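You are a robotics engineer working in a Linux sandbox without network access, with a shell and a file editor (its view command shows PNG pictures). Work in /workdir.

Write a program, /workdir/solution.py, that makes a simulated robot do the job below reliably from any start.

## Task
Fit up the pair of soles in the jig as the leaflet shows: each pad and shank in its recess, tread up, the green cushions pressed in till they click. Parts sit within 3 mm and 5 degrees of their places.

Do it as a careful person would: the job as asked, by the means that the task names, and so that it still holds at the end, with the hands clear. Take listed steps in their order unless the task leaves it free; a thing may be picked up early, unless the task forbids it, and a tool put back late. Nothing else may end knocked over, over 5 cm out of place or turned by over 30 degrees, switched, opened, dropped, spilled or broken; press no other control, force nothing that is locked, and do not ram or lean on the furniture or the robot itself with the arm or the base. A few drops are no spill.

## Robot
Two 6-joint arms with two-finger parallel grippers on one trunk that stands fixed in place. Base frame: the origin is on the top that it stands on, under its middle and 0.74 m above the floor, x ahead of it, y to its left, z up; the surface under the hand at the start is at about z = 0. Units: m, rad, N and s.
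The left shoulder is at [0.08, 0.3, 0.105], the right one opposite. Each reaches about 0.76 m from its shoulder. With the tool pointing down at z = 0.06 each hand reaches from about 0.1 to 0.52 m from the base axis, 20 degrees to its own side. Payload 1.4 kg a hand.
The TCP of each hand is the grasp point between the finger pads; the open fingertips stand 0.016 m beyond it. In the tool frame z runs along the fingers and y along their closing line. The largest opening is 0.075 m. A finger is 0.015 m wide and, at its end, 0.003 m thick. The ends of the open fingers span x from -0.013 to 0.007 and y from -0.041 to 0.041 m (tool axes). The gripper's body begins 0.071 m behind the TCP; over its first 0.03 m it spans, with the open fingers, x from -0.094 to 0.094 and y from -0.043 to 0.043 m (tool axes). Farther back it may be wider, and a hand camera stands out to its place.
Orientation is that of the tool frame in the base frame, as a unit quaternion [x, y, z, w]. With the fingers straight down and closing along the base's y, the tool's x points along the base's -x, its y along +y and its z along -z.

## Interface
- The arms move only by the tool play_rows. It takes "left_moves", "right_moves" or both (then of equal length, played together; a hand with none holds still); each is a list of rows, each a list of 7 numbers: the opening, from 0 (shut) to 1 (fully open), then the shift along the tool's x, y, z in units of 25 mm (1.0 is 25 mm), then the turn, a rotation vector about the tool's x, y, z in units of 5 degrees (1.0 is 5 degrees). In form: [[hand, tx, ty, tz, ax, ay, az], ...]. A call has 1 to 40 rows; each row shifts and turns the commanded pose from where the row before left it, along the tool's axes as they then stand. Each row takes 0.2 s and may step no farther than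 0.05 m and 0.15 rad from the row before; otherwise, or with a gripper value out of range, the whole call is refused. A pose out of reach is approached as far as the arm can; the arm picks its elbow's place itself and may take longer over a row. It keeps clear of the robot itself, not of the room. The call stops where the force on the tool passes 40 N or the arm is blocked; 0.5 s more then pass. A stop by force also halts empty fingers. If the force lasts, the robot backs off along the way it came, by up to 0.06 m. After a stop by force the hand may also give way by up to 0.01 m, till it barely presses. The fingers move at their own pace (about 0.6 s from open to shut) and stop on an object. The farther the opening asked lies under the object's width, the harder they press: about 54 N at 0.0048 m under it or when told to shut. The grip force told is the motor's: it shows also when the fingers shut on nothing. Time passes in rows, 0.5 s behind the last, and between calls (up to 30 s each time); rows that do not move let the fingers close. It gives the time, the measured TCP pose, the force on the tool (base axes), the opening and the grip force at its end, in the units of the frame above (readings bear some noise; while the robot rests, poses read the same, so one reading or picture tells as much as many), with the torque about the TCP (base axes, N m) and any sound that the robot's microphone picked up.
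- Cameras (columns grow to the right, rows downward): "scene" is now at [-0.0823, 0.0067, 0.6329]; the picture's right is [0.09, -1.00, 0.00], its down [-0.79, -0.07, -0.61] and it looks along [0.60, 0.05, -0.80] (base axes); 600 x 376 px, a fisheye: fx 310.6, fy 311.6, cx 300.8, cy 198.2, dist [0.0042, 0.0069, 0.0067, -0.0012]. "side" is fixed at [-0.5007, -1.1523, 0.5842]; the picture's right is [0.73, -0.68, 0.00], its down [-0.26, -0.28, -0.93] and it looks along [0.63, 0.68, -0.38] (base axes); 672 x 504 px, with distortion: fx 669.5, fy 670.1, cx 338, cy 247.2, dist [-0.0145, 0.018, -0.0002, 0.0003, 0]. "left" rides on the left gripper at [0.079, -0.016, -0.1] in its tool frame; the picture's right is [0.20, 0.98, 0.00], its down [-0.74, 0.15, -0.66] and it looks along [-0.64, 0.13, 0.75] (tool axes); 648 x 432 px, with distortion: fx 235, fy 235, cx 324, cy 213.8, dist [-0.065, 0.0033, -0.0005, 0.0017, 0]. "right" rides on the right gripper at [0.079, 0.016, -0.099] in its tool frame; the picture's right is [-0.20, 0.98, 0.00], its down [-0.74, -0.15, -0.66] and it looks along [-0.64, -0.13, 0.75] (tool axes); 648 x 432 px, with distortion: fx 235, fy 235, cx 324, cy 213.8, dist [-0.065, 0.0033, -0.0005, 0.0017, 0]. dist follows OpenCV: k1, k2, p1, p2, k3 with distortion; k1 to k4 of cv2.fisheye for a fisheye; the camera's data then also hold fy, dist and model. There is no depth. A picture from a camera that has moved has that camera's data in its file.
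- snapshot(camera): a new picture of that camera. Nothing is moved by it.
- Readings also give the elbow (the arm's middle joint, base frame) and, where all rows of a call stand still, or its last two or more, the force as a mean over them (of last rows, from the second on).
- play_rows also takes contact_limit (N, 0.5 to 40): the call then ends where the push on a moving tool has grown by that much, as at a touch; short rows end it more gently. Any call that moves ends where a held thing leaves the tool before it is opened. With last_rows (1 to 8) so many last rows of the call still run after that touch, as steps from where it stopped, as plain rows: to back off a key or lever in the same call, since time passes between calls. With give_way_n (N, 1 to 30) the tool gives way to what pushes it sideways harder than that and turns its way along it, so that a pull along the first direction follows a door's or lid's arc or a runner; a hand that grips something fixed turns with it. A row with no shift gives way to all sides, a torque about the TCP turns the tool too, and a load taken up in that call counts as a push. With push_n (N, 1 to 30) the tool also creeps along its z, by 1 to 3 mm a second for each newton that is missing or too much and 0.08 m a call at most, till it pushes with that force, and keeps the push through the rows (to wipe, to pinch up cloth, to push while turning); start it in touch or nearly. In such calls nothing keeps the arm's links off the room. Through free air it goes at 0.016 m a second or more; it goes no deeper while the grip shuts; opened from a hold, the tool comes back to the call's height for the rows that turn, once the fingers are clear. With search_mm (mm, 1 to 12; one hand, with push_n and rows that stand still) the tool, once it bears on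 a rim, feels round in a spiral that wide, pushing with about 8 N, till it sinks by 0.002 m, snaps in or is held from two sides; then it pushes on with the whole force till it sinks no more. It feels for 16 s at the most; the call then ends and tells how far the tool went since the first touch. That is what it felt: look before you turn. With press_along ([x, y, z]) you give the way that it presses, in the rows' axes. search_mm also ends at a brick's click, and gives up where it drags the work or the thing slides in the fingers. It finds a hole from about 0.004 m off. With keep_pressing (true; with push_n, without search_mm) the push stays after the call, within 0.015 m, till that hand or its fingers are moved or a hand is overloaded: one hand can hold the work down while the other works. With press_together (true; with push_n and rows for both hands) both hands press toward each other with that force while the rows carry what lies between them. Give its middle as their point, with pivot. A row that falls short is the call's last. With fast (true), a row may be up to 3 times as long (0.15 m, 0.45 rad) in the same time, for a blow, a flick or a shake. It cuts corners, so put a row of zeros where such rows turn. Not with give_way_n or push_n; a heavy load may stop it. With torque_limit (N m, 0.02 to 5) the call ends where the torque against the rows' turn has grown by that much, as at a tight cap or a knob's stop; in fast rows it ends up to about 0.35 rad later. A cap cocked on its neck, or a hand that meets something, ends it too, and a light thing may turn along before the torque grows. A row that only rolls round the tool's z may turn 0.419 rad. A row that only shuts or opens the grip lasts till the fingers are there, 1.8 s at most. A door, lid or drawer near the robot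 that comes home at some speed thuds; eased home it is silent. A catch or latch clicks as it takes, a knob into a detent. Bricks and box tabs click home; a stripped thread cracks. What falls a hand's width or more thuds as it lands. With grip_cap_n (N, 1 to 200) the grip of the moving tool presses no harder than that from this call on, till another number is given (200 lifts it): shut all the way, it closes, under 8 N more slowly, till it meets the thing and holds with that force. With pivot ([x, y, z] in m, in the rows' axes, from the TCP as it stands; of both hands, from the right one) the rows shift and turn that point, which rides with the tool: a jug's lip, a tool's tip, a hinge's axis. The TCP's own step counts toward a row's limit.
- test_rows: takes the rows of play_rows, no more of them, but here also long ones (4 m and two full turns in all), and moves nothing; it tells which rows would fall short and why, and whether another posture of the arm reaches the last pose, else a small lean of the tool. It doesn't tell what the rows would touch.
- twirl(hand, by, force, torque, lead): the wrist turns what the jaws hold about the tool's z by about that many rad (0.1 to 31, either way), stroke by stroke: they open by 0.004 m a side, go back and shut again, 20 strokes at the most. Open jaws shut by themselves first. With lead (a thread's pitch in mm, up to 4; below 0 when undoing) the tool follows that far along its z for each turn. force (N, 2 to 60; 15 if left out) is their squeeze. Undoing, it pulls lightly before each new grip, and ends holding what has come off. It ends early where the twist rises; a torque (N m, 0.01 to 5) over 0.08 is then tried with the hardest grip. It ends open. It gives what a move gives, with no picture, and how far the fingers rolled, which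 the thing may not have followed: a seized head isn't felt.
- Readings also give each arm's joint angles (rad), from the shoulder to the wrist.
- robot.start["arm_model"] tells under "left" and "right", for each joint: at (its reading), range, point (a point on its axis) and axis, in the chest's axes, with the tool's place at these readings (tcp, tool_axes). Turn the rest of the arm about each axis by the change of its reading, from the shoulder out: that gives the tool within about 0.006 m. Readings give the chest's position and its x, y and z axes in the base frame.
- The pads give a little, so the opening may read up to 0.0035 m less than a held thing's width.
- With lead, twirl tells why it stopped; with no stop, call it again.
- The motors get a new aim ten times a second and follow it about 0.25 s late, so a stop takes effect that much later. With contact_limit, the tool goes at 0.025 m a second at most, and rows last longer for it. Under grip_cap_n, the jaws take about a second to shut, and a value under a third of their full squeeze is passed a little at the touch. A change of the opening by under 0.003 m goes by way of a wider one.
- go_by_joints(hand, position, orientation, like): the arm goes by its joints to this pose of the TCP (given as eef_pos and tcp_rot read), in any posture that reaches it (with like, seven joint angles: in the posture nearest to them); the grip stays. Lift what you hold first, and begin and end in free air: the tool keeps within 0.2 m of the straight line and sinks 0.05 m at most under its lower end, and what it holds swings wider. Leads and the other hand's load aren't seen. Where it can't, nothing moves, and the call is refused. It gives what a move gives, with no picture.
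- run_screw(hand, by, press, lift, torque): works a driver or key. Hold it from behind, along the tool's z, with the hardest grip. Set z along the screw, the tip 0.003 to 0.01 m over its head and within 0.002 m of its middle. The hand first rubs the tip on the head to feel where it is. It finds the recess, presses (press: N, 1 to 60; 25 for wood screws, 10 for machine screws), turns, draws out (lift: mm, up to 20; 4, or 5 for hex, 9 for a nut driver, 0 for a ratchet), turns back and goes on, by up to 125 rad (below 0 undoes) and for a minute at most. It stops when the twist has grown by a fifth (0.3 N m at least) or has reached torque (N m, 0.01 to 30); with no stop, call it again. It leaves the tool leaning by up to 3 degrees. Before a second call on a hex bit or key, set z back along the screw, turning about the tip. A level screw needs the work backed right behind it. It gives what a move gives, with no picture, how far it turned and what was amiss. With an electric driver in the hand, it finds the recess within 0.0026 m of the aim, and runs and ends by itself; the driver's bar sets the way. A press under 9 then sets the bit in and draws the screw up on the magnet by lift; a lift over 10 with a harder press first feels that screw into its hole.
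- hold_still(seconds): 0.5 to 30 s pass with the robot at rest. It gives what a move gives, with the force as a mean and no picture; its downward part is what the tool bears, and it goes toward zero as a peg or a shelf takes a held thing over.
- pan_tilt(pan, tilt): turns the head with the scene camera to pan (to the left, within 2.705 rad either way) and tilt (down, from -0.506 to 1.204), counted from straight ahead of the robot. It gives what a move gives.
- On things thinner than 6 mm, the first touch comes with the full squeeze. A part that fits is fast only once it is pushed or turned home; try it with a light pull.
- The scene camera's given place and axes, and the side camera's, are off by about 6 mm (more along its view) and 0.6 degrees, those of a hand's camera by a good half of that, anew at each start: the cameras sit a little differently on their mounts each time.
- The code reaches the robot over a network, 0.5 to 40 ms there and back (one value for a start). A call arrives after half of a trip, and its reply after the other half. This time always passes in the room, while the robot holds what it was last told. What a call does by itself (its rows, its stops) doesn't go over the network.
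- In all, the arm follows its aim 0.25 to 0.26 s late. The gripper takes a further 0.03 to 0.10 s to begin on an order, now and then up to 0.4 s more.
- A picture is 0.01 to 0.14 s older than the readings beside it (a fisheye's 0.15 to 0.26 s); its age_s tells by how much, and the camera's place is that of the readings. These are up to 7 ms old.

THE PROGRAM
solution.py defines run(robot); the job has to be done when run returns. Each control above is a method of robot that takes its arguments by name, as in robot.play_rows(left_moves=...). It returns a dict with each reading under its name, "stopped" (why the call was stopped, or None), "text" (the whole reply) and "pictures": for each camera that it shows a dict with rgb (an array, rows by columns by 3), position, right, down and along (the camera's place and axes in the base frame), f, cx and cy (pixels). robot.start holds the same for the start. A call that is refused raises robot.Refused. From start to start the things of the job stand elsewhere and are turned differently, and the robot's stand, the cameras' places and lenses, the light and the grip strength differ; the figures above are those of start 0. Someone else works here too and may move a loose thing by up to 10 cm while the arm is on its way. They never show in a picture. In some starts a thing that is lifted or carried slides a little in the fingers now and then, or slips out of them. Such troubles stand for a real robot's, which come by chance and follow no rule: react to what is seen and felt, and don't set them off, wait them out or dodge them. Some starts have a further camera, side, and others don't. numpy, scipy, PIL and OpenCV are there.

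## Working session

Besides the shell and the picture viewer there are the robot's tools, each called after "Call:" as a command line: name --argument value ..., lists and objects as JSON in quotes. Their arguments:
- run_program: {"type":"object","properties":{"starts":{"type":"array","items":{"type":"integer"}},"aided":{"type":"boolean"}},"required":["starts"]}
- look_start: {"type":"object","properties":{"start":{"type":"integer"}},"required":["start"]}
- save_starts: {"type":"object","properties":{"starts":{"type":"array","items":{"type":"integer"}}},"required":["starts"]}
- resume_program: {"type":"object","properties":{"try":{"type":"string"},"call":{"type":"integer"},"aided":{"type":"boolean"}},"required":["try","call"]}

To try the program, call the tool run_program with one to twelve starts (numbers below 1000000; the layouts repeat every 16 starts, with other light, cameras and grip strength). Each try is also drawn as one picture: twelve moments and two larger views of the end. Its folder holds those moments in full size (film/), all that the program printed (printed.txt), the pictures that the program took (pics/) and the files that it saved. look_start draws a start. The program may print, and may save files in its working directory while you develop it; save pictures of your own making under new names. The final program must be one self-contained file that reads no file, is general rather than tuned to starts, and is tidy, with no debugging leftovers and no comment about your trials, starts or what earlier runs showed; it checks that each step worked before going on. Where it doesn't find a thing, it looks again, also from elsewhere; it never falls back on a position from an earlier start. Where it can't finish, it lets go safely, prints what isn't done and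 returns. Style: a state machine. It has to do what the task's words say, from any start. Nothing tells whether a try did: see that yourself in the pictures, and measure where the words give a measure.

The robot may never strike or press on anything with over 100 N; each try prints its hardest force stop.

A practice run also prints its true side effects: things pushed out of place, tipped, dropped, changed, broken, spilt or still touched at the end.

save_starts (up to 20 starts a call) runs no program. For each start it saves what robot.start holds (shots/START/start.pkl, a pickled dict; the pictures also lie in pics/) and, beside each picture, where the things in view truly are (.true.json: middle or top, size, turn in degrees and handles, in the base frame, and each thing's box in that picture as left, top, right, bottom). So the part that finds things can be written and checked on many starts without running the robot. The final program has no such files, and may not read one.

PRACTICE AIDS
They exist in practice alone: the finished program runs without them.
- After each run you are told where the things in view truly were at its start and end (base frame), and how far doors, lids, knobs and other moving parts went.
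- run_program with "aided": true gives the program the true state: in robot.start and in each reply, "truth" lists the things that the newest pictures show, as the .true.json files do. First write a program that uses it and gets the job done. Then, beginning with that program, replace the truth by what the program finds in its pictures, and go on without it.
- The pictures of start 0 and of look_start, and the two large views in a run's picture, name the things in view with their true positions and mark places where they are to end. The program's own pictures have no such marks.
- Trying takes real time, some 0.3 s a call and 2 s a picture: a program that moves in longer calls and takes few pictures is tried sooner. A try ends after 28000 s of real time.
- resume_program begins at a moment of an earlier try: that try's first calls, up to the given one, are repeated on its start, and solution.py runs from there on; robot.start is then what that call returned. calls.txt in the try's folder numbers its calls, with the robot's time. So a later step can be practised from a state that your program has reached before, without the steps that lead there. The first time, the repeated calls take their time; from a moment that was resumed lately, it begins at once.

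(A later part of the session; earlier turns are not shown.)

```bash
cd /workdir && sed -n 1,400p src/p3_arm.py
```

```text
# ---------------------------------------------------------------------------------------------------- the room

# Points that bound the gripper's body and its camera, in the tool's frame.
BODY = np.array([[x, s * y, z] for x, y, z in [
    (-0.094, 0.043, -0.071), (-0.04, 0.052, -0.068), (0.012, 0.052, -0.065), (0.055, 0.043, -0.075),
    (0.098, 0.035, -0.086), (0.113, 0.035, -0.103), (0.08, 0.035, -0.135), (-0.094, 0.04, -0.13),
    (-0.085, 0.035, -0.2)] for s in (-1, 0, 1)])
# Points on the gripper's axis that the robot keeps well away from its own body.
CORE = np.array([[-0.044, 0, -0.085], [-0.044, 0, -0.11]])
WALL_X, TABLE_HALF, BASE_PLATE_HALF, TRAVEL_HEIGHT = 0.755, 0.72, (0.04, 0.105), 0.06


class Setback(Exception):
    """A step did not work; the state machine decides how to go on."""


def hand_points(width):
    return np.vstack([finger_corners(width, side)[[0, 3, 4]].reshape(-1, 3) for side in (-1, 1)] + [BODY])


def hover(tool, height):
    """A tool pose drawn back by a height, partly along the fingers."""
    way = UP - tool[:3, 2]
    return pose(tool[:3, :3], tool[:3, 3] + height * way / way[2])


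class Room:
    """The things that stand too tall to be passed over."""

    def __init__(self):
        self.jig = None
        self.leaflet = None

    def clearance(self, X):
        """How far the nearest of some points is from the wall, the leaflet, the head's mast and the arms' bases."""
        gaps = [WALL_X - X[:, 0], norm(X[:, :2]) - np.where(X[:, 2] < 0.08, 0.055, 0.04)]
        gaps += [np.maximum(norm(X[:, :2] - base[:2]) - 0.045, X[:, 2] - 0.15) for base in BASE.values()]
        if self.leaflet is not None:
            x, y, z = apply(inv(self.leaflet), X).T
            beside, before, above = np.abs(x) - LEAFLET_HALF - 0.005, 0.85 * (LEAFLET_LEAN * z - y), z - LEAFLET_HEIGHT
            gaps.append(np.max([beside, before, above], 0))
        return np.min(gaps)

    def hide_leaflet(self, view):
        x, z = Grid((-LEAFLET_HALF, 0), (LEAFLET_HALF + 0.01, LEAFLET_HEIGHT), 0.02).xy.reshape(-1, 2).T
        view.hide(apply(self.leaflet, np.column_stack([x, LEAFLET_LEAN * z, z])), 1)


# ------------------------------------------------------------------------------------------------------ an arm
# What parts an arm's readings from its true pose: joint offsets, the seats of its base and of its camera, sag under
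# load and backlash. These are the usual values and their spreads; Calibration finds the actual ones.

OFFSET, FOOT, SEAT, SAG, LASH = (slice(k, k + 6) for k in range(0, 30, 6))
MODEL_USUAL = np.r_[np.zeros(10), -0.012, np.zeros(7),
                    0, 0.0008, 0.0014, 0.007, 0.011, 0, 0.0034, 0.0012, 0.0007, 0.0008, 0.002, 0.002]
MODEL_SPREAD = np.r_[0.015, 0.015, 0.015, 0.06, 0.045, 0.045, 0.02, 0.02, 0.02, 0.008, 0.012, 0,
                     0.003, 0.003, 0.006, 0.006, 0.006, 0.006,
                     0, 0.0005, 0.0006, 0.004, 0.005, 0, 0.0007, 0.0003, 0.0003, 0.0005, 0.0008, 0.0008]
JOINT_NOISE = 0.001
JOINT_STIFFNESS = np.array([130, 130, 130, 10, 10, 10])
ROW_UNIT, ROW_GRAIN = np.repeat([0.025, np.radians(5)], 3), np.repeat([0.0001, np.radians(0.01)], 3)
HOME, REST_YAW = np.array([0, 0.44, 1.29, 1.42, 0, 0]), 1.35


class Arm:
    """Moves one arm to true poses, making up for its reading errors and its joints' friction."""

    def __init__(self, robot, hand, room):
        self.robot, self.hand, self.room = robot, hand, room
        self.model = MODEL_USUAL.copy()
        self.friction = np.array([0.0065, 0.007, 0.017, 0.014, 0.014, 0.015])
        self.u, self.side, self.clicks = None, np.zeros(6), 0
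        self.read(robot.start)
        self.aim = self.u.copy()
        self.commanded = forward(hand, self.aim)
        self.opening = float(np.clip(self.width / FULL_OPENING, 0, 1))
        self.load = np.zeros((0, 3))
        self.goal, self.failures = self.q, []

    # What the readings mean.

    def read(self, reply):
        s, q = SIDE[self.hand], reply[self.hand + "_joint angles"]
        u = np.array([-s * q[0], q[1], q[3], q[4], s * (q[5] - np.pi / 2), -s * q[6]])
        miss, J = jacobian(lambda d: forward(self.hand, u + d)[:3, 3] - reply[self.hand + "_eef_pos"], 6)
        u -= J.T @ np.linalg.solve(J @ J.T + 0.03 * np.eye(3), miss)
        if self.u is not None:
            lash, lag = np.maximum(self.model[LASH], 0.0005), self.aim - u
            pushed = (np.abs(u - self.u) > 0.02) & (np.abs(lag) > 0.003)
            self.side = np.where(pushed, np.sign(lag), np.clip(self.side + (u - self.u) / lash, -1, 1))
        self.u, self.width, self.reply = u, reply[self.hand + "_gripper_width"], reply

    def joints(self, u, side, model):
        return u + model[OFFSET] + model[SAG] * gravity_torques(self.hand, u) - model[LASH] * side

    def foot(self, model=None):
        """The motion that takes the arm from where it is read to stand to where it stands."""
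        T = step((self.model if model is None else model)[FOOT])
        T[:3, 3] += BASE[self.hand] - T[:3, :3] @ BASE[self.hand]
        return T

    def tool_at(self, q, model=None):
        return self.foot(model) @ forward(self.hand, q)

    def camera_on(self, tool, model=None):
        return tool @ CAMERA_MOUNT[self.hand] @ step((self.model if model is None else model)[SEAT])

    @property
    def q(self):
        """The true joint angles."""
        return self.joints(self.u, self.side, self.model)

    @property
    def tool(self):
        return self.tool_at(self.q)

    def reading_for(self, q, side=0.0):
        return 2 * q - self.joints(q, side, self.model)

    def solve(self, T):
        """True joint angles for a true tool pose; None where the arm cannot take it."""
        q = inverse(self.hand, inv(self.foot()) @ T)
        return q if q is not None and self.slack(q) >= 0 else None

    def slack(self, q):
        """How far the nearest joint is from its limit."""
        return np.minimum(q - self.model[OFFSET] - JOINT_MIN, JOINT_MAX + self.model[OFFSET] - q).min()

    def reach(self, T):
        q = self.solve(T)
        if q is None:
            raise Setback(f"a pose is out of the {self.hand} arm's reach")
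        return q

    def look(self, margin=4):
        tool = self.tool
        view = View(self.robot.snapshot(camera=self.hand)["pictures"][self.hand], self.camera_on(tool))
        view.hide_hand(tool, self.width, margin)
        keep(self, view)  #DEV
        return view

    # Where it may go.

    def points(self, T, width=None):
        return apply(T, np.vstack([hand_points(self.opening * FULL_OPENING if width is None else width), self.load]))

    def clearance(self, q, width=None):
        """The least distance of the hand and its load from tall things, the arm's upper link and the other arm."""
        T = self.tool_at(q)
        X, core = self.points(T, width), apply(T, CORE)
        shoulder, elbow, *wrist = apply(self.foot(), np.array(links(self.hand, q)[:4]))
        return min(self.room.clearance(X), self.room.clearance(np.array(wrist)) - 0.035,
                   distance_to_line(X, shoulder, elbow) - 0.035,
                   norm(X[:, :2] - BASE[self.hand][:2] * [1, -1]).min() - 0.08,
                   distance_to_line(core, shoulder, elbow) - 0.103, norm(core).min() - 0.127,
                   *(distance_to_line(core, base * [1, 1, 0], base) - 0.112 for base in BASE.values()))

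    def shun(self, weight):
        """Notes that the work went wrong at the goal of the last journey."""
        self.failures.append((self.tool_at(self.goal), weight))

    def aversion(self, T):
        """How much has gone wrong near a tool pose; infinite where that is too much to try it again."""
        total = sum(weight for goal, weight in self.failures
                    if norm((T - goal)[:2, 3]) < 0.035 and norm(gap(goal, T)[3:]) < 0.25)
        return total if total < 4 else np.inf

    def lowest(self, q):
        return self.points(self.tool_at(q))[:, 2].min()

    def lifted(self, q, height):
        """Joint angles near q with which nothing of the hand hangs lower than a height."""
        q = q.copy()
        for _ in range(6):
            short = height - self.lowest(q)
            if short < 0.001:
                break
            higher = inverse(self.hand, raised(forward(self.hand, q), short))
            q = q - [0, short / 0.5, 0, 0, 0, 0] if higher is None else higher
            q = np.clip(q, JOINT_MIN + self.model[OFFSET], JOINT_MAX + self.model[OFFSET])
        return q

    def leg(self, a, b, height):
        way = gap(forward(self.hand, a), forward(self.hand, a + (b - a) / 20)) * 20
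        count = int(max(norm(b - a) / 0.13, norm(way[3:]) / 0.12, norm(way[:3]) / 0.038)) + 1
        return [self.lifted(a + (b - a) * k / count, height) for k in range(1, count)] + [b]

    def detours(self, start, goal):
        """Lists of postures to pass on the way to a goal, the plainest first."""
        def drawn_in(q, roll):
            return np.array([q[0], 0.45, 1.85, 1.0, 0, roll])

        middle, random = (start + goal) / 2, np.random.default_rng(len(self.failures))
        yield from ([], [drawn_in(middle, middle[5])], [drawn_in(start, start[5]), drawn_in(goal, goal[5])],
                    [drawn_in(start, start[5]), drawn_in(middle, 0), drawn_in(goal, goal[5])])
        for spread in np.linspace(0.1, 0.8, 60):
            yield [np.clip(random.normal(middle, spread), JOINT_MIN + 0.1, JOINT_MAX - 0.1)]

    def route(self, goal, height=TRAVEL_HEIGHT):
        """A path of joint angles to a goal that keeps clear of the room and the robot; None if there is none."""
        start = self.q
        height = min(height, self.lowest(goal))

        def clear_paths():
            for margin in np.minimum([0.02, 0.01], min(self.clearance(start), self.clearance(goal)) - 0.003):
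                for stops in self.detours(start, goal):
                    corners = [start] + [self.lifted(q, height) for q in stops] + [goal]
                    path = [q for a, b in zip(corners, corners[1:]) for q in self.leg(a, b, height)]
                    if all(self.clearance(q) > margin for q in path):
                        yield path

        return next(filter(self.can_follow, itertools.islice(clear_paths(), 8)), None)

    # Moving.

    def drag(self, q, direction):
        """How far the aim has to lead the joints for them to move in a direction."""
        load = np.abs(gravity_torques(self.hand, q))
        return direction * (self.friction + [0, 0.0019 * load[1], 0, 0, 0, 0]) - load * [0, 0.0003, 0.0008, 0.005, 0, 0]

    def rows(self, aims, opening):
        """Rows that lead through a list of aims, and the commanded pose after them.

        A step that would be too long is split. The robot rounds each row, so each one makes up for the one before.
        """
        rows, last, T = [], self.aim, self.commanded
        for aim in aims:
            for count in itertools.count(1):
                poses = [forward(self.hand, last + (aim - last) * k / count) for k in range(count + 1)]
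                steps = [gap(A, B) for A, B in zip(poses, poses[1:])]
                if all(norm(s[:3]) < 0.048 and norm(s[3:]) < 0.145 for s in steps):
                    break
            for B in poses[1:]:
                move = np.round(gap(T, B) / ROW_GRAIN) * ROW_GRAIN
                rows.append([float(opening), *map(float, move / ROW_UNIT)])
                T = T @ step(move)
            last = aim
        return rows, T

    def play(self, aims, opening=None):
        aims = [np.clip(aim, JOINT_MIN - 0.03, JOINT_MAX + 0.03) for aim in aims]
        opening = self.opening if opening is None else opening
        rows, commanded = self.rows(aims, opening)
        before = (self.hand, TAG[0], self.u, self.aim, aims[-4:], len(aims))  #DEV
        for k in range(0, len(rows), 40):
            reply = self.robot.play_rows(**{self.hand + "_moves": rows[k:k + 40]})
            note(self, reply)  #DEV
            self.clicks += any(sound in reply["text"].partition("heard:")[2] for sound in ("snap", "click"))
            if reply["stopped"] or "out of reach" in reply["text"]:
                self.shun(0 if reply["stopped"] else 4)
                self.read(reply)
                self.aim, self.commanded = self.u.copy(), forward(self.hand, self.u)
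                self.get_in_step()
                raise Setback(f"the {self.hand} arm fell short: {reply['stopped'] or 'out of reach'}")
        self.aim, self.commanded, self.opening = aims[-1], commanded, opening
        self.read(reply)
        record(before + (self.u, reply[self.hand + "_ft_force"]))  #DEV
        return reply

    def get_in_step(self):
        """Commands the present aim as a whole pose: rows count from a pose that shifts where the arm is held back."""
        T = forward(self.hand, self.aim)
        try:
            reply = self.robot.go_by_joints(hand=self.hand, position=T[:3, 3].tolist(),
                                            orientation=Rotation.from_matrix(T[:3, :3]).as_quat().tolist(),
                                            like=self.reply[self.hand + "_joint angles"])
        except self.robot.Refused as why:  #DEV
            log("   in step refused", why)  #DEV
            return  #DEV
        except self.robot.Refused:
            return
        note(self, reply)  #DEV
        was = self.u  #DEV
        self.commanded = T
        self.read(reply)
        log("   in step", ((self.u - was) * 1e3).round())  #DEV

    def can_follow(self, path):
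        """Asks the robot whether it would go along a path of true joint angles."""
        aims = self.aims_along(path)
        picked = np.unique(np.linspace(0, len(aims) - 1, 40).round().astype(int))
        poses = [self.commanded] + [forward(self.hand, aims[k]) for k in picked]
        rows = [[self.opening, *map(float, gap(A, B) / ROW_UNIT)] for A, B in zip(poses, poses[1:])]
        try:
            text = self.robot.test_rows(**{self.hand + "_moves": rows})["text"]
        except self.robot.Refused:
            return False
        if "fall short" in text: log("   rehearsal:", text)  #DEV
        return "fall short" not in text

    def rehearse(self, first, last):
        """Makes sure that the arm can come down to a tool pose, go on to another and rise again, with some leeway."""
        shifts = [flat(x, y) for x, y in ((0, 0), (0.005, 0), (0, 0.005), (-0.005, 0), (0, -0.005), (0, 0))]
        poses = [hover(first, 0.03), *(shift @ tool for tool in (first, last) for shift in shifts), hover(last, 0.03)]
        path = [q for q in map(self.solve, poses) if q is not None]
        if not path or not self.can_follow(path + [self.lifted(path[-1], TRAVEL_HEIGHT)]):
            self.shun(4)
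            raise Setback(f"the {self.hand} arm would come too near to the robot")

    def aims_along(self, path):
        aims, last, direction = [], self.q, self.side
        for q in path:
            direction = np.where(np.abs(q - last) > 0.0005, np.sign(q - last), direction)
            aims.append(self.reading_for(q, direction) + self.drag(q, direction))
            last = q
        return aims

    def pushing(self, T, force):
        """The joint angles to aim at for the tool to stay at a pose while it pushes with a force."""
        q = self.reach(T)
        J = jacobian(lambda d: apply(self.tool_at(q + d), TIP * UP), 6)[1]
        return q + J.T @ force / JOINT_STIFFNESS

    def follow(self, path):
        """Runs along a path of true joint angles, slowing toward its end."""
        before = path[-2] if len(path) > 1 else self.q
        if np.abs(path[-1] - before).max() > 0.03:
            path = path[:-1] + [before + (path[-1] - before) * k for k in (0.6, 0.9, 1.0)]
        return self.play(self.aims_along(path))

    def rise(self, height=TRAVEL_HEIGHT):
        """Lifts the hand; where the robot's body is in the way, it goes back to where its last journey ended."""
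        path = self.leg(self.q, self.lifted(self.q, height), 0.0)
        self.follow(path if self.can_follow(path) else self.leg(self.q, self.goal, 0.0))

    def travel(self, goal, height=TRAVEL_HEIGHT):
        if self.lowest(self.q) < height - 0.015:
            self.rise(height)
        self.goal = goal
        path = self.route(goal, height)
        if path is None:
            raise Setback(f"no free path for the {self.hand} arm")
        self.follow(path)
        self.get_in_step()

    def line(self, T, pace=0.015):
        """True joint angles along the straight way to a pose."""
        start = self.tool
        way = gap(start, T)
        count = int(max(norm(way[:3]) / pace, norm(way[3:]) / 0.08)) + 1
        path = [self.solve(start @ step(way * k / count)) for k in range(1, count)]
        return [q for q in path if q is not None] + [self.reach(T)]

    def glide(self, T, pace=0.015):
        return self.follow(self.line(T, pace))

    def withdraw(self, height):
        """Draws the tool back by a height: partly along the fingers where the joints allow that, else upward."""
        T = hover(self.tool, height)
        if self.solve(T) is None:
            return self.follow(self.leg(self.q, self.lifted(self.q, self.lowest(self.q) + height), 0.0))
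        return self.glide(T)

    def resting(self, share):
        """An aim that leads no joint by more than a share of what would move it, so that none creeps on."""
        return self.u + np.clip(self.aim - self.u, self.drag(self.q, -share), self.drag(self.q, share))

    def settle(self, T, across=0.001, height=0.0007, turn=0.006, tries=6):
        """Brings the tool to a pose by short corrections; tells whether it came within the tolerances."""
        scale = np.array([across, across, height, 0.012, 0.012, turn])
        extra = np.zeros((2, 6))
        for attempt in range(tries + 1):
            q, axes = self.q, np.kron(np.eye(2), T[:3, :3]) / scale[:, None]
            miss, J = jacobian(lambda d: axes @ gap(T, self.tool_at(q + d)), 6)
            log("   settle", (miss * scale * 1e3).round(1))  #DEV
            if np.abs(miss).max() < 1 or attempt == tries:
                return bool(np.abs(miss).max() < 1)
            change = self.fewest_joints(miss, J)
            way = np.sign(change)
            slack = way * np.where(way > 0, extra[0], extra[1])
            moving = self.reading_for(q + change, way) + self.drag(q, way) + slack
            self.play([np.where(way != 0, moving, self.resting(0.6))])
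            short = (q + change - self.q) * way
            stuck = short > 0.8 * np.abs(change)
            extra += [way > 0, way < 0] * np.clip(short + 0.001 * stuck, -0.004, 0.004)

    @staticmethod
    def fewest_joints(miss, J):
        """The joint changes that best remove an error, given that each joint that moves also errs a little."""
        def outcome(chosen):
            change = np.zeros(6)
            change[chosen] = -np.linalg.lstsq(J[:, chosen], miss, rcond=None)[0]
            return np.sum((miss + J @ change) ** 2) + 0.0012 ** 2 * np.sum(J[:, chosen] ** 2), change
        choices = [list(c) for n in range(1, 7) for c in itertools.combinations(range(6), n)]
        return min(map(outcome, choices), key=lambda pair: pair[0])[1]

    def grip(self, width):
        return self.play([self.aim], float(np.clip(width / FULL_OPENING, 0, 1)))

    def rest(self, yaw=REST_YAW):
        """Folds the arm and turns it to its own side."""
        self.travel(np.array([yaw * SIDE[self.hand], 0.0, 1.65, 1.3, 0, 0]), 0.1)

    def park(self):
        """Turns the arm to the back, where it hides the least of the table from the head."""
        self.rest(2.3)
        self.travel(np.array([2.3 * SIDE[self.hand], 0.45, 1.25, 1.35, 0, 0]), 0.1)


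# ------------------------------------------------------------------------------------------------- calibration
```

```bash
cd /workdir && ls runs/034_start200 | head; wc runs/034_start200/calls.txt; sed -n 1,12p runs/034_start200/calls.txt | cut -c1-260; grep -h "heard" -r runs/032_*/log.txt | sed 's/^[ 0-9.]*//' | cut -c1-160 | sort | uniq -c | sort -rn | head -20; cat src/d0_head.py
```

```text
calls.txt
film
film.png
pics
printed.txt
solution.py
  992  3968 22015 runs/034_start200/calls.txt
1 0.1 s test_rows
2 3.6 s play_rows
3 4.4 s go_by_joints
4 4.4 s test_rows
5 8.1 s play_rows
6 8.8 s go_by_joints
7 10.0 s pan_tilt
8 11.0 s hold_still
9 11.1 s snapshot
10 18.4 s test_rows
11 21.7 s play_rows
12 21.8 s snapshot
      1 [ 619.3] !! None ['heard: snap']
      1 [ 604.4] !! None ['heard: snap']
      1 [ 585.6] !! None ['heard: snap']
      1 [ 540.8] !! None ['heard: snap']
      1 [ 533.2] !! None ['heard: snap']
      1 [ 526.1] !! None ['heard: snap']
      1 [ 521.7] !! None ['heard: snap']
      1 [ 515.1] !! None ['heard: snap']
      1 [ 510.1] !! None ['heard: snap']
      1 [ 508.1] !! None ['heard: snap']
      1 [ 506.2] !! None ['heard: snap']
      1 [ 490.7] !! None ['heard: snap']
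      1 [ 483.8] !! None ['heard: snap']
      1 [ 482.9] !! None ['heard: snap']
      1 [ 467.4] !! None ['heard: snap']
      1 [ 461.1] !! None ['heard: snap']
      1 [ 460.2] !! None ['heard: snap']
      1 [ 458.4] !! None ['heard: snap']
      1 [ 433.1] !! None ['heard: snap']
      1 [ 421.4] !! None ['heard: snap']
import pickle, time as _time
KEPT = []; STEPS = []; TAG = [""]; CLOCK = [0.0]; TRUTH = {}
np.set_printoptions(precision=4, suppress=True, linewidth=200)
def log(*a):
    with open("log.txt", "a") as f: print("[%6.1f]" % CLOCK[0], *a, file=f)
def keep(arm, view):
    d = dict(tag=TAG[0], lens={k: v for k, v in view.lens.items() if k != "rgb"}, png=cv2.imencode(".png", np.asarray(view.lens["rgb"]))[1], place=view.place, clock=CLOCK[0])
    if arm is not None: d.update(hand=arm.hand, u=arm.u, side=arm.side, aim=arm.aim, model=arm.model, width=arm.width, tool=arm.tool)
    d["truth"] = TRUTH.get("last")
    with open("kept.pkl", "ab") as f: pickle.dump(d, f)
    KEPT.append(1); log("   pic", len(KEPT) - 1, TAG[0])
def note(arm, reply):
    CLOCK[0] = reply["clock"]
    extra = [l for l in reply["text"].split("\n") if l.strip() and not l.startswith(("clock", "left_", "right_", "chest", "head")) and "joints allow" not in l]
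    if reply["stopped"] or extra: log("!!", reply["stopped"], extra)
import io, os
CALLS = [0]
class Counting:
    def __init__(self, robot): self._r = robot; self.start = robot.start; self.Refused = robot.Refused
    def __getattr__(self, name):
        f = getattr(self._r, name)
        def g(**kw):
            CALLS[0] += 1
            r = f(**kw)
            if "clock" in r: CLOCK[0] = r["clock"]
            if "truth" in r: TRUTH["last"] = r["truth"]
            return r
        return g
def _cls(name): return globals()[name]
class _P(pickle.Pickler):
    def persistent_id(self, o):
        if isinstance(o, Counting): return ("robot",)
        if isinstance(o, Shape): return ("shape", o.kind, o.mirror)
        if isinstance(o, type) and globals().get(o.__name__) is o: return ("class", o.__name__)
        if isinstance(o, dict) and "pictures" in o: return ("reply", {k: v for k, v in o.items() if k != "pictures"})
    def reducer_override(self, o):
        if not isinstance(o, type) and globals().get(type(o).__name__) is type(o): return (object.__new__, (type(o),), o.__dict__)
        return NotImplemented
class _U(pickle.Unpickler):
    def persistent_load(self, p):
        return self.robot if p[0] == "robot" else SHAPES[p[1], p[2]] if p[0] == "shape" else p[1] if p[0] == "reply" else globals()[p[1]]
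def checkpoint(job, state):
    os.makedirs("ck", exist_ok=True)
    with open("ck/%d.pkl" % CALLS[0], "wb") as f: _P(f, 4).dump((job, state))
    TAG[0] = state; log("CK", CALLS[0], state, job.thing and (job.thing.shape.name if job.thing.shape else job.thing.kind))
def restore(robot, run, call):
    with open("/workdir/runs/%s/ck/%d.pkl" % (run, call), "rb") as f:
        u = _U(f); u.robot = robot; CALLS[0] = call
        return u.load()
def record(x):
    with open("moves.pkl", "ab") as f: pickle.dump(x, f)
def tru(kind, xy):
    T = [t for t in TRUTH.get("last", []) if kind.split()[-1] in t["name"]]
    if not T: return None
    t = min(T, key=lambda t: norm(np.array(t["centre"][:2]) - xy)); return t["centre"], t["yaw"], t["tilt"], t["foot_top_z"]
```

View /workdir/runs/034_start200/film.png

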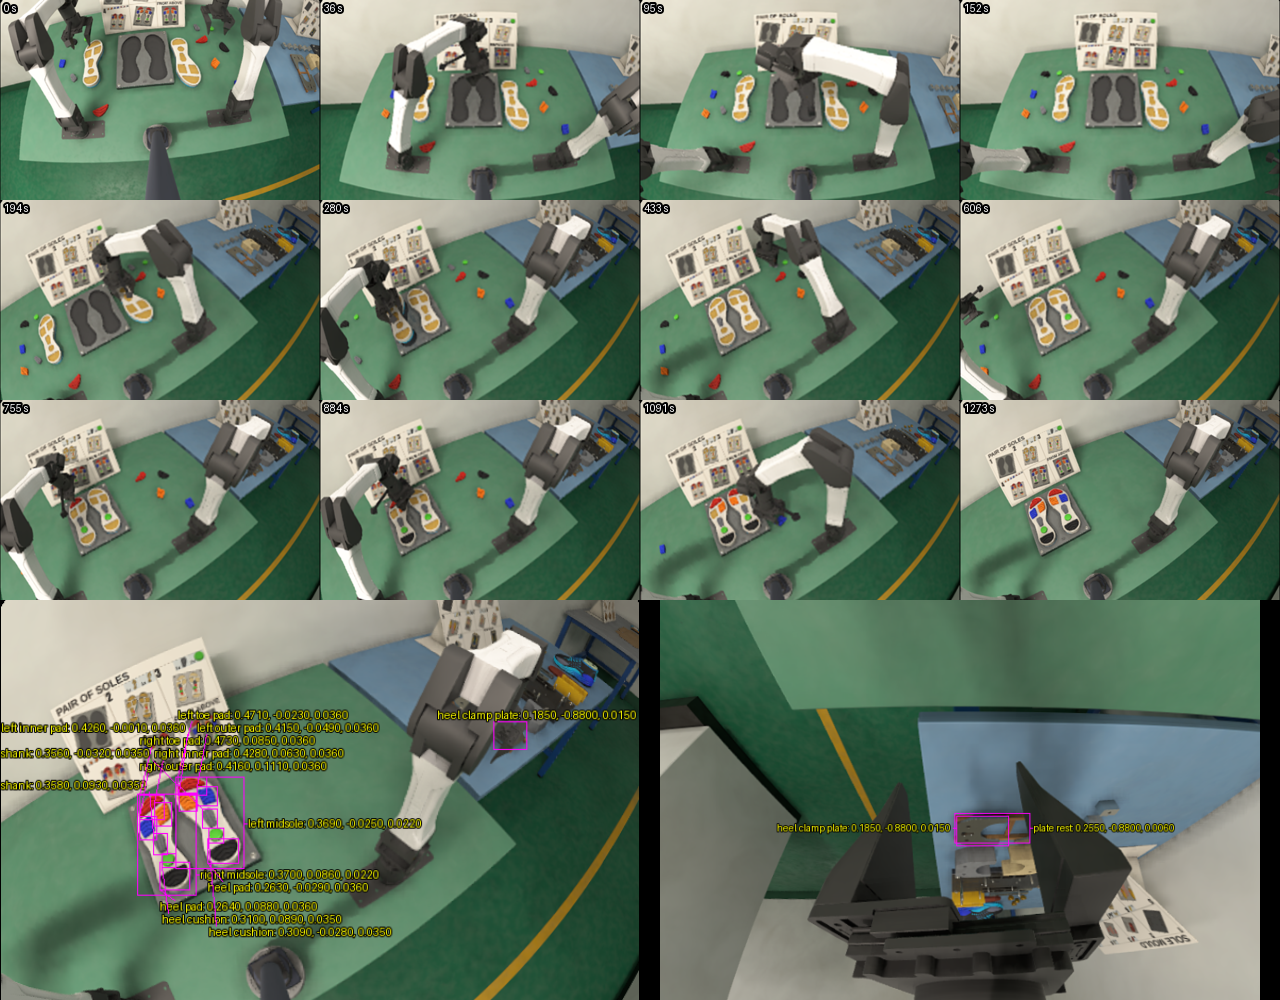

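```bash
cd /workdir && ls runs/034_start200/pics | tr '\n' ' '; echo; awk '{printf "%s:%s:%s ", $1, $2, substr($4,1,1)}' runs/034_start200/calls.txt | fold -w 4000 | sed -n 1,4p
```

```text
000_left.json 000_left.png 000_right.json 000_right.png 000_scene.json 000_scene.png 000_side.json 000_side.png 010_scene.json 010_scene.png 014_left.json 014_left.png 018_left.json 018_left.png 021_left.json 021_left.png 026_left.json 026_left.png 030_left.json 030_left.png 033_left.json 033_left.png 037_left.json 037_left.png 040_left.json 040_left.png 044_left.json 044_left.png 047_left.json 047_left.png 051_left.json 051_left.png 054_left.json 054_left.png 066_right.json 066_right.png 069_right.json 069_right.png 073_right.json 073_right.png 077_right.json 077_right.png 080_right.json 080_right.png 084_right.json 084_right.png 088_right.json 088_right.png 091_right.json 091_right.png 095_right.json 095_right.png 098_right.json 098_right.png 1000_right.json 1000_right.png 1008_right.json 1008_right.png 1013_right.json 1013_right.png 1022_right.json 1022_right.png 1028_right.json 1028_right.png 102_right.json 102_right.png 1032_right.json 1032_right.png 1036_right.json 1036_right.png 1040_right.json 1040_right.png 105_right.json 105_right.png 116_scene.json 116_scene.png 119_scene.json 119_scene.png 122_scene.json 122_scene.png 125_scene.json 125_scene.png 129_right.json 129_right.png 136_right.json 136_right.png 142_right.json 142_right.png 160_right.json 160_right.png 167_right.json 167_right.png 172_right.json 172_right.png 181_right.json 181_right.png 182_right.json 182_right.png 191_right.json 191_right.png 201_left.json 201_left.png 207_left.json 207_left.png 212_left.json 212_left.png 221_left.json 221_left.png 222_left.json 222_left.png 231_left.json 231_left.png 235_left.json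 235_left.png 241_left.json 241_left.png 247_left.json 247_left.png 265_left.json 265_left.png 271_left.json 271_left.png 277_left.json 277_left.png 285_left.json 285_left.png 291_left.json 291_left.png 300_left.json 300_left.png 306_left.json 306_left.png 316_right.json 316_right.png 322_right.json 322_right.png 327_right.json 327_right.png 337_right.json 337_right.png 343_right.json 343_right.png 349_right.json 349_right.png 366_right.json 366_right.png 373_right.json 373_right.png 378_right.json 378_right.png 386_right.json 386_right.png 392_right.json 392_right.png 401_right.json 401_right.png 407_right.json 407_right.png 411_right.json 411_right.png 418_right.json 418_right.png 423_right.json 423_right.png 431_right.json 431_right.png 437_right.json 437_right.png 446_right.json 446_right.png 455_right.json 455_right.png 461_right.json 461_right.png 471_right.json 471_right.png 477_right.json 477_right.png 486_right.json 486_right.png 496_left.json 496_left.png 502_left.json 502_left.png 509_left.json 509_left.png 517_left.json 517_left.png 523_left.json 523_left.png 532_left.json 532_left.png 540_left.json 540_left.png 552_right.json 552_right.png 557_right.json 557_right.png 577_left.json 577_left.png 584_left.json 584_left.png 589_left.json 589_left.png 597_left.json 597_left.png 602_left.json 602_left.png 611_left.json 611_left.png 618_left.json 618_left.png 622_left.json 622_left.png 628_left.json 628_left.png 633_left.json 633_left.png 651_left.json 651_left.png 657_left.json 657_left.png 662_left.json 662_left.png 670_left.json 670_left.png 675_left.json 675_left.png 684_left.json 684_left.png 691_left.json 691_left.png 695_left.json 695_left.png 701_left.json 701_left.png 707_left.json 707_left.png 715_left.json 715_left.png 720_left.json 720_left.png 730_left.json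 730_left.png 736_left.json 736_left.png 745_right.json 745_right.png 751_right.json 751_right.png 756_right.json 756_right.png 764_right.json 764_right.png 770_right.json 770_right.png 779_right.json 779_right.png 785_right.json 785_right.png 789_right.json 789_right.png 795_right.json 795_right.png 800_right.json 800_right.png 809_right.json 809_right.png 814_right.json 814_right.png 823_right.json 823_right.png 829_right.json 829_right.png 833_right.json 833_right.png 839_right.json 839_right.png 844_right.json 844_right.png 852_right.json 852_right.png 858_right.json 858_right.png 867_right.json 867_right.png 873_right.json 873_right.png 877_right.json 877_right.png 883_right.json 883_right.png 888_right.json 888_right.png 906_right.json 906_right.png 917_left.json 917_left.png 922_left.json 922_left.png 930_left.json 930_left.png 935_left.json 935_left.png 945_left.json 945_left.png 951_left.json 951_left.png 955_left.json 955_left.png 961_left.json 961_left.png 966_left.json 966_left.png 983_left.json 983_left.png 995_right.json 995_right.png 
1:0.1:t 2:3.6:p 3:4.4:g 4:4.4:t 5:8.1:p 6:8.8:g 7:10.0:p 8:11.0:h 9:11.1:s 10:18.4:t 11:21.7:p 12:21.8:s 13:22.7:t 14:25.5:p 15:25.5:s 16:26.5:t 17:29.8:p 18:29.9:s 19:30.6:t 20:35.8:p 21:35.8:s 22:36.7:t 23:41.4:p 24:41.5:s 25:42.2:t 26:45.2:p 27:45.2:s 28:45.5:t 29:51.6:p 30:51.6:s 31:52.4:t 32:55.2:p 33:55.3:s 34:55.5:t 35:60.3:p 36:60.3:s 37:60.5:t 38:64.6:p 39:64.7:s 40:64.9:t 41:68.6:p 42:68.7:s 43:68.9:t 44:72.0:p 45:72.1:s 46:72.2:t 47:78.0:p 48:78.7:g 49:78.8:t 50:80.7:p 51:81.5:g 52:84.3:t 53:89.5:p 54:89.5:s 55:90.3:t 56:94.4:p 57:94.5:s 58:95.2:t 59:98.6:p 60:98.6:s 61:99.4:t 62:103.2:p 63:103.2:s 64:104.0:t 65:108.1:p 66:108.1:s 67:108.9:t 68:112.8:p 69:112.8:s 70:113.0:t 71:119.0:p 72:119.0:s 73:119.2:t 74:122.6:p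 75:122.6:s 76:122.9:t 77:129.4:p 78:129.4:s 79:129.7:t 80:135.9:p 81:135.9:s 82:136.2:t 83:140.3:p 84:140.4:s 85:140.6:t 86:142.9:p 87:142.9:s 88:143.2:t 89:151.7:p 90:153.1:p 91:153.8:g 92:153.8:t 93:155.8:p 94:156.5:g 95:157.6:p 96:158.6:h 97:158.6:s 98:162.4:p 99:163.4:h 100:163.4:s 101:168.4:p 102:169.4:h 103:169.5:s 104:171.7:p 105:172.7:h 106:172.7:s 107:173.4:t 108:179.9:p 109:180.7:g 110:180.7:s 111:183.1:t 112:186.4:p 113:187.2:g 114:187.2:t 115:188.4:p 116:188.4:s 117:190.1:p 118:190.8:p 119:192.2:p 120:193.8:p 121:193.8:s 122:193.9:t 123:195.3:p 124:195.3:t 125:200.9:p 126:201.6:g 127:201.7:t 128:203.0:p 129:204.5:p 130:205.3:p 131:206.2:p 132:207.8:p 133:208.1:t 134:209.2:p 135:209.2:t 136:211.2:p 137:211.9:g 138:211.9:s 139:212.3:t 140:219.2:p 141:220.0:g 142:220.0:t 143:221.1:p 144:221.2:s 145:222.8:p 146:223.5:p 147:225.0:p 148:226.5:p 149:226.6:s 150:226.7:t 151:228.0:p 152:228.1:t 153:231.8:p 154:232.5:g 155:232.5:t 156:233.9:p 157:233.9:s 158:234.0:s 159:235.4:p 160:237.5:p 161:246.1:p 162:247.1:p 163:247.8:p 164:248.7:p 165:250.3:p 166:250.3:s 167:250.7:t 168:252.0:p 169:252.1:t 170:257.5:p 171:258.2:g 172:258.3:t 173:264.0:p 174:264.8:g 175:264.8:s 176:265.1:t 177:268.9:p 178:269.6:g 179:269.6:t 180:270.8:p 181:270.8:s 182:272.5:p 183:273.2:p 184:274.6:p 185:276.2:p 186:276.2:s 187:276.3:t 188:277.7:p 189:277.7:t 190:279.9:p 191:280.7:g 192:280.7:t 193:282.1:p 194:282.1:s 195:282.2:s 196:283.6:p 197:284.9:p 198:293.4:p 199:294.4:p 200:295.1:p 201:296.5:p 202:298.0:p 203:298.0:s 204:298.5:t 205:302.1:p 206:302.8:g 207:302.8:s 208:305.5:t 209:308.6:p 210:309.4:g 211:309.4:t 212:310.6:p 213:310.6:s 214:312.2:p 215:312.9:p 216:314.4:p 217:315.9:p 218:316.0:s 219:316.1:t 220:317.4:p 221:317.5:t 222:322.4:p 223:323.1:g 224:323.2:t 225:324.5:p 226:326.1:p 227:326.8:p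 228:327.8:p 229:329.3:p 230:329.7:t 231:331.0:p 232:331.1:t 233:335.0:p 234:335.8:g 235:335.8:s 236:336.5:t 237:340.3:p 238:341.0:g 239:341.1:t 240:342.2:p 241:342.2:s 242:343.9:p 243:344.6:p 244:345.9:p 245:347.5:p 246:347.5:s 247:347.6:t 248:348.9:p 249:349.0:t 250:352.7:p 251:353.4:g 252:353.4:t 253:354.6:p 254:354.6:s 255:357.3:p 256:359.2:p 257:362.2:p 258:368.0:p 259:368.0:s 260:368.8:p 261:370.2:p 262:371.7:p 263:371.8:t 264:373.9:p 265:374.6:g 266:374.7:t 267:375.4:p 268:375.4:s 269:377.0:p 270:378.4:p 271:379.8:p 272:382.1:p 273:383.2:p 274:383.3:s 275:383.6:t 276:384.9:p 277:385.0:t 278:390.0:p 279:390.8:g 280:390.8:t 281:395.2:p 282:395.9:g 283:395.9:s 284:398.5:t 285:402.7:p 286:403.4:g 287:403.4:t 288:404.6:p 289:404.6:s 290:406.2:p 291:406.9:p 292:408.4:p 293:409.9:p 294:410.0:s 295:410.1:t 296:410.8:p 297:411.6:g 298:411.6:t 299:412.8:p 300:413.1:t 301:417.2:p 302:417.9:g 303:418.0:s 304:420.1:t 305:425.2:p 306:426.0:g 307:426.0:t 308:427.4:p 309:427.4:s 310:429.0:p 311:429.7:p 312:431.2:p 313:432.7:p 314:432.7:s 315:432.8:t 316:434.1:p 317:434.2:t 318:439.1:p 319:439.9:g 320:439.9:t 321:441.3:p 322:442.8:p 323:443.5:p 324:444.5:p 325:446.0:p 326:446.4:t 327:447.8:p 328:447.8:t 329:450.2:p 330:450.9:g 331:450.9:s 332:451.9:t 333:458.6:p 334:459.4:g 335:459.4:t 336:460.5:p 337:460.6:s 338:462.2:p 339:462.9:p 340:464.4:p 341:465.9:p 342:465.9:s 343:466.3:t 344:467.6:p 345:467.7:t 346:472.4:p 347:473.2:g 348:473.2:t
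 349:474.3:p 350:474.4:s 351:477.0:p 352:479.0:p 353:481.9:p 354:487.8:p 355:487.8:s 356:488.6:p 357:489.5:p 358:491.1:p 359:491.1:t 360:493.9:p 361:494.6:g 362:494.6:t 363:495.4:p 364:495.4:s 365:497.0:p 366:498.4:p 367:499.7:p 368:502.1:p 369:503.2:p 370:503.2:s 371:503.6:t 372:508.8:p 373:509.5:g 374:509.5:s 375:512.5:t 376:516.6:p 377:517.4:g 378:517.4:t 379:518.8:p 380:518.8:s 381:520.4:p 382:521.1:p 383:522.1:p 384:523.6:p 385:523.6:s 386:523.9:t 387:525.5:p 388:525.5:t 389:529.2:p 390:530.0:g 391:530.0:t 392:531.2:p 393:531.3:s 394:533.9:p 395:535.8:p 396:538.8:p 397:544.6:p 398:544.6:s 399:545.4:p 400:546.4:p 401:547.9:p 402:548.0:t 403:550.6:p 404:551.3:g 405:551.4:t 406:552.1:p 407:552.1:s 408:553.8:p 409:555.1:p 410:556.4:p 411:557.8:p 412:559.1:p 413:560.5:p 414:563.0:p 415:564.6:p 416:564.6:s 417:564.9:t 418:565.7:p 419:566.4:g 420:566.5:t 421:567.2:p 422:567.2:s 423:568.9:p 424:570.2:p 425:571.6:p 426:572.9:p 427:574.3:p 428:575.6:p 429:578.1:p 430:579.3:p 431:579.3:s 432:579.5:t 433:580.7:p 434:581.5:g 435:581.5:t 436:582.2:p 437:582.3:s 438:583.9:p 439:585.2:p 440:586.6:p 441:587.9:p 442:589.3:p 443:590.6:p 444:593.2:p 445:594.5:p 446:594.5:s 447:594.9:t 448:596.3:p 449:596.3:t 450:601.5:p 451:602.2:g 452:602.3:t 453:606.4:p 454:607.2:g 455:607.2:s 456:609.9:t 457:613.8:p 458:614.5:g 459:614.6:t 460:615.7:p 461:615.8:s 462:617.4:p 463:618.1:p 464:618.9:p 465:619.6:p 466:621.0:p 467:622.6:p 468:622.6:s 469:622.9:t 470:624.3:p 471:624.3:t 472:627.7:p 473:628.4:g 474:628.4:t 475:629.6:p 476:629.7:s 477:632.3:p 478:634.2:p 479:637.2:p 480:643.0:p 481:643.0:s 482:643.8:p 483:644.8:p 484:646.3:p 485:646.4:t 486:648.7:p 487:649.5:g 488:649.5:t 489:650.2:p 490:650.2:s 491:651.9:p 492:653.2:p 493:655.5:p 494:656.7:p 495:657.1:t 496:659.4:p 497:660.2:g 498:660.2:s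 499:662.0:t 500:663.7:p 501:663.8:t 502:668.8:p 503:669.5:g 504:669.5:t 505:676.3:p 506:677.0:g 507:677.1:t 508:678.2:p 509:678.3:s 510:679.9:p 511:680.6:p 512:682.1:p 513:683.6:p 514:683.6:s 515:684.0:t 516:685.4:p 517:685.4:t 518:689.0:p 519:689.7:g 520:689.8:t 521:691.1:p 522:692.2:p 523:693.0:p 524:693.9:p 525:695.5:p 526:695.9:t 527:697.4:p 528:697.5:t 529:706.2:p 530:706.9:g 531:707.0:t 532:711.5:p 533:712.2:g 534:712.3:s 535:712.6:t 536:716.2:p 537:716.9:g 538:717.0:t 539:718.1:p 540:718.1:s 541:719.7:p 542:720.5:p 543:721.4:p 544:723.0:p 545:723.0:s 546:723.0:t 547:724.4:p 548:724.5:t 549:729.6:p 550:730.4:g 551:730.4:t 552:731.5:p 553:731.6:s 554:734.3:p 555:736.2:p 556:739.2:p 557:745.0:p 558:745.0:s 559:745.9:p 560:747.2:p 561:748.8:p 562:748.8:t 563:751.4:p 564:752.1:g 565:752.1:t 566:752.9:p 567:752.9:s 568:754.5:p 569:755.9:p 570:757.2:p 571:759.8:p 572:761.3:p 573:761.3:s 574:761.9:t 575:767.8:p 576:768.6:g 577:768.6:s 578:770.7:t 579:774.3:p 580:775.0:g 581:775.1:t 582:776.5:p 583:776.5:s 584:778.1:p 585:778.8:p 586:780.2:p 587:781.8:p 588:781.9:s 589:781.9:t 590:783.7:p 591:783.7:t 592:788.5:p 593:789.2:g 594:789.3:t 595:790.6:p 596:792.2:p 597:792.9:p 598:793.8:p 599:795.4:p 600:795.8:t 601:796.9:p 602:797.0:t 603:799.1:p 604:799.9:g 605:799.9:s 606:800.5:t 607:801.9:p 608:802.6:g 609:802.6:t 610:803.9:p 611:803.9:s 612:805.5:p 613:806.3:p 614:807.7:p 615:809.3:p 616:809.3:s 617:809.4:t 618:810.7:p 619:810.8:t 620:814.1:p 621:814.9:g 622:814.9:t 623:816.1:p 624:816.2:s 625:818.8:p 626:820.7:p 627:823.7:p 628:829.5:p 629:829.5:s 630:830.3:p 631:831.3:p 632:832.8:p 633:832.9:t 634:835.2:p 635:835.9:g 636:836.0:t 637:836.7:p 638:836.8:s 639:838.4:p 640:839.7:p 641:841.0:p 642:843.4:p 643:844.7:p 644:844.8:s 645:845.1:t 646:848.7:p 647:849.4:g 648:849.4:s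 649:850.2:t 650:852.9:p 651:853.7:g 652:853.7:t 653:854.9:p 654:854.9:s 655:856.5:p 656:857.3:p 657:858.1:p 658:859.7:p 659:861.3:p 660:861.3:s 661:861.4:t 662:862.7:p 663:862.8:t 664:866.3:p 665:867.0:g 666:867.1:t 667:868.2:p 668:868.3:s 669:870.9:p 670:872.9:p 671:875.8:p 672:881.6:p 673:881.6:s 674:882.4:p 675:883.8:p 676:885.3:p 677:885.3:t 678:887.9:p 679:888.6:g 680:888.6:t 681:889.4:p 682
:889.4:s 683:891.0:p 684:892.4:p 685:893.7:p 686:896.2:p 687:897.4:p 688:897.4:s 689:897.8:t 690:899.2:p 691:899.2:t 692:904.8:p 693:905.5:g 694:905.6:t 695:909.8:p 696:910.5:g 697:910.5:s 698:911.0:t 699:913.3:p 700:914.0:g 701:914.1:t 702:915.2:p 703:915.2:s 704:916.9:p 705:917.6:p 706:918.7:p 707:920.3:p 708:920.3:s 709:920.4:t 710:921.7:p 711:921.8:t 712:927.0:p 713:927.7:g 714:927.7:t 715:928.9:p 716:928.9:s 717:931.5:p 718:933.5:p 719:936.5:p 720:942.2:p 721:942.3:s 722:943.1:p 723:944.4:p 724:946.0:p 725:946.0:t 726:948.8:p 727:949.5:g 728:949.6:t 729:950.3:p 730:950.3:s 731:951.9:p 732:953.3:p 733:954.6:p 734:957.2:p 735:958.5:p 736:958.5:s 737:959.1:t 738:962.1:p 739:962.9:g 740:962.9:s 741:964.3:t 742:967.0:p 743:967.8:g 744:967.8:t 745:968.9:p 746:969.0:s 747:970.6:p 748:971.3:p 749:972.8:p 750:974.3:p 751:974.3:s 752:974.4:t 753:975.8:p 754:975.8:t 755:979.6:p 756:980.3:g 757:980.3:t 758:981.5:p 759:981.5:s 760:984.1:p 761:986.1:p 762:989.1:p 763:994.8:p 764:994.9:s 765:995.7:p 766:997.0:p 767:998.6:p 768:998.6:t 769:1001.2:p 770:1001.9:g 771:1002.0:t 772:1002.7:p 773:1002.7:s 774:1004.3:p 775:1005.7:p 776:1007.0:p 777:1009.6:p 778:1010.7:p 779:1010.7:s 780:1011.2:t 781:1014.4:p 782:1015.1:g 783:1015.2:s 784:1016.3:t 785:1017.9:p 786:1018.6:g 787:1018.7:t 788:1019.8:p 789:1019.8:s 790:1021.4:p 791:1022.2:p 792:1024.0:p 793:1025.6:p 794:1025.6:s 795:1025.7:t 796:1027.1:p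 797:1027.2:t 798:1030.5:p 799:1031.3:g 800:1031.3:t 801:1032.4:p 802:1032.5:s 803:1035.2:p 804:1037.1:p 805:1040.1:p 806:1046.0:p 807:1046.0:s 808:1046.8:p 809:1048.5:p 810:1050.0:p 811:1050.1:t 812:1052.2:p 813:1053.0:g 814:1053.0:t 815:1053.8:p 816:1053.8:s 817:1055.4:p 818:1056.7:p 819:1058.1:p 820:1060.4:p 821:1061.6:p 822:1061.6:s 823:1062.0:t 824:1066.0:p 825:1066.7:g 826:1066.8:s 827:1070.9:t 828:1073.8:p 829:1074.5:g 830:1074.6:t 831:1075.8:p 832:1075.9:s 833:1077.5:p 834:1078.3:p 835:1079.8:p 836:1081.3:p 837:1081.4:s 838:1081.5:t 839:1082.8:p 840:1082.9:t 841:1087.4:p 842:1088.2:g 843:1088.2:t 844:1089.5:p 845:1090.7:p 846:1091.4:p 847:1092.4:p 848:1093.9:p 849:1094.3:t 850:1095.5:p 851:1095.5:t 852:1097.5:p 853:1098.2:g 854:1098.2:s 855:1099.3:t 856:1100.7:p 857:1100.7:t 858:1105.5:p 859:1106.2:g 860:1106.3:t 861:1112.5:p 862:1113.2:g 863:1113.2:t 864:1114.4:p 865:1114.4:s 866:1116.0:p 867:1116.8:p 868:1118.4:p 869:1120.0:p 870:1120.0:s 871:1120.3:t 872:1121.7:p 873:1121.7:t 874:1126.7:p 875:1127.4:g 876:1127.5:t 877:1128.6:p 878:1128.7:s 879:1131.3:p 880:1133.3:p 881:1136.2:p 882:1142.0:p 883:1142.1:s 884:1142.9:p 885:1143.8:p 886:1145.3:p 887:1145.4:t 888:1148.2:p 889:1148.9:g 890:1148.9:t 891:1149.7:p 892:1149.7:s 893:1151.3:p 894:1152.7:p 895:1154.0:p 896:1156.3:p 897:1157.5:p 898:1157.5:s 899:1157.9:t 900:1161.1:p 901:1161.8:g 902:1161.9:s 903:1167.2:t 904:1168.9:p 905:1169.7:g 906:1169.7:t 907:1170.8:p 908:1170.9:s 909:1172.5:p 910:1173.2:p 911:1174.7:p 912:1176.4:p 913:1176.5:s 914:1176.9:t 915:1178.2:p 916:1178.2:t 917:1182.0:p 918:1182.8:g 919:1182.8:t 920:1184.1:p 921:1185.8:p 922:1186.5:p 923:1187.5:p 924:1189.0:p 925:1189.5:t 926:1190.8:p 927:1190.9:t 928:1193.4:p 929:1194.2:g 930:1194.2:s 931:1195.4:t 932:1196.8:p 933:1196.8:t 934:1201.4:p 935:1202.1:g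 936:1202.2:t 937:1210.2:p 938:1210.9:g 939:1210.9:t 940:1212.4:p 941:1212.4:s 942:1214.0:p 943:1214.7:p 944:1216.2:p 945:1217.7:p 946:1217.8:s 947:1218.1:t 948:1219.4:p 949:1219.5:t 950:1222.4:p 951:1223.2:g 952:1223.2:t 953:1224.3:p 954:1224.4:s 955:1227.1:p 956:1229.0:p 957:1232.0:p 958:1237.8:p 959:1237.8:s 960:1238.6:p 961:1239.6:p 962:1241.1:p 963:1241.2:t 964:1243.3:p 965:1244.0:g 966:1244.1:t 967:1245.0:p 968:1245.0:s 969:1246.7:p 970:1248.0:p 971:1249.4:p 972:1252.0:p 973:1253.1:p 974:1253.1:s 975:1254.0:t 976:1257.4:p 977:1258.2:g 978:1258.2:s 979:1259.1:t 980:1261.0:p 981:1261.8:g 982:1261.8:s 983:1262.4:t 984:1263.9:p 985:1264.7:g 986:1264.7:s 987:1265.0:t 988:1270.6:p 989:1271.3:g 990:1271.3:t 991:1272.1:p 992:1272.8:g 
```

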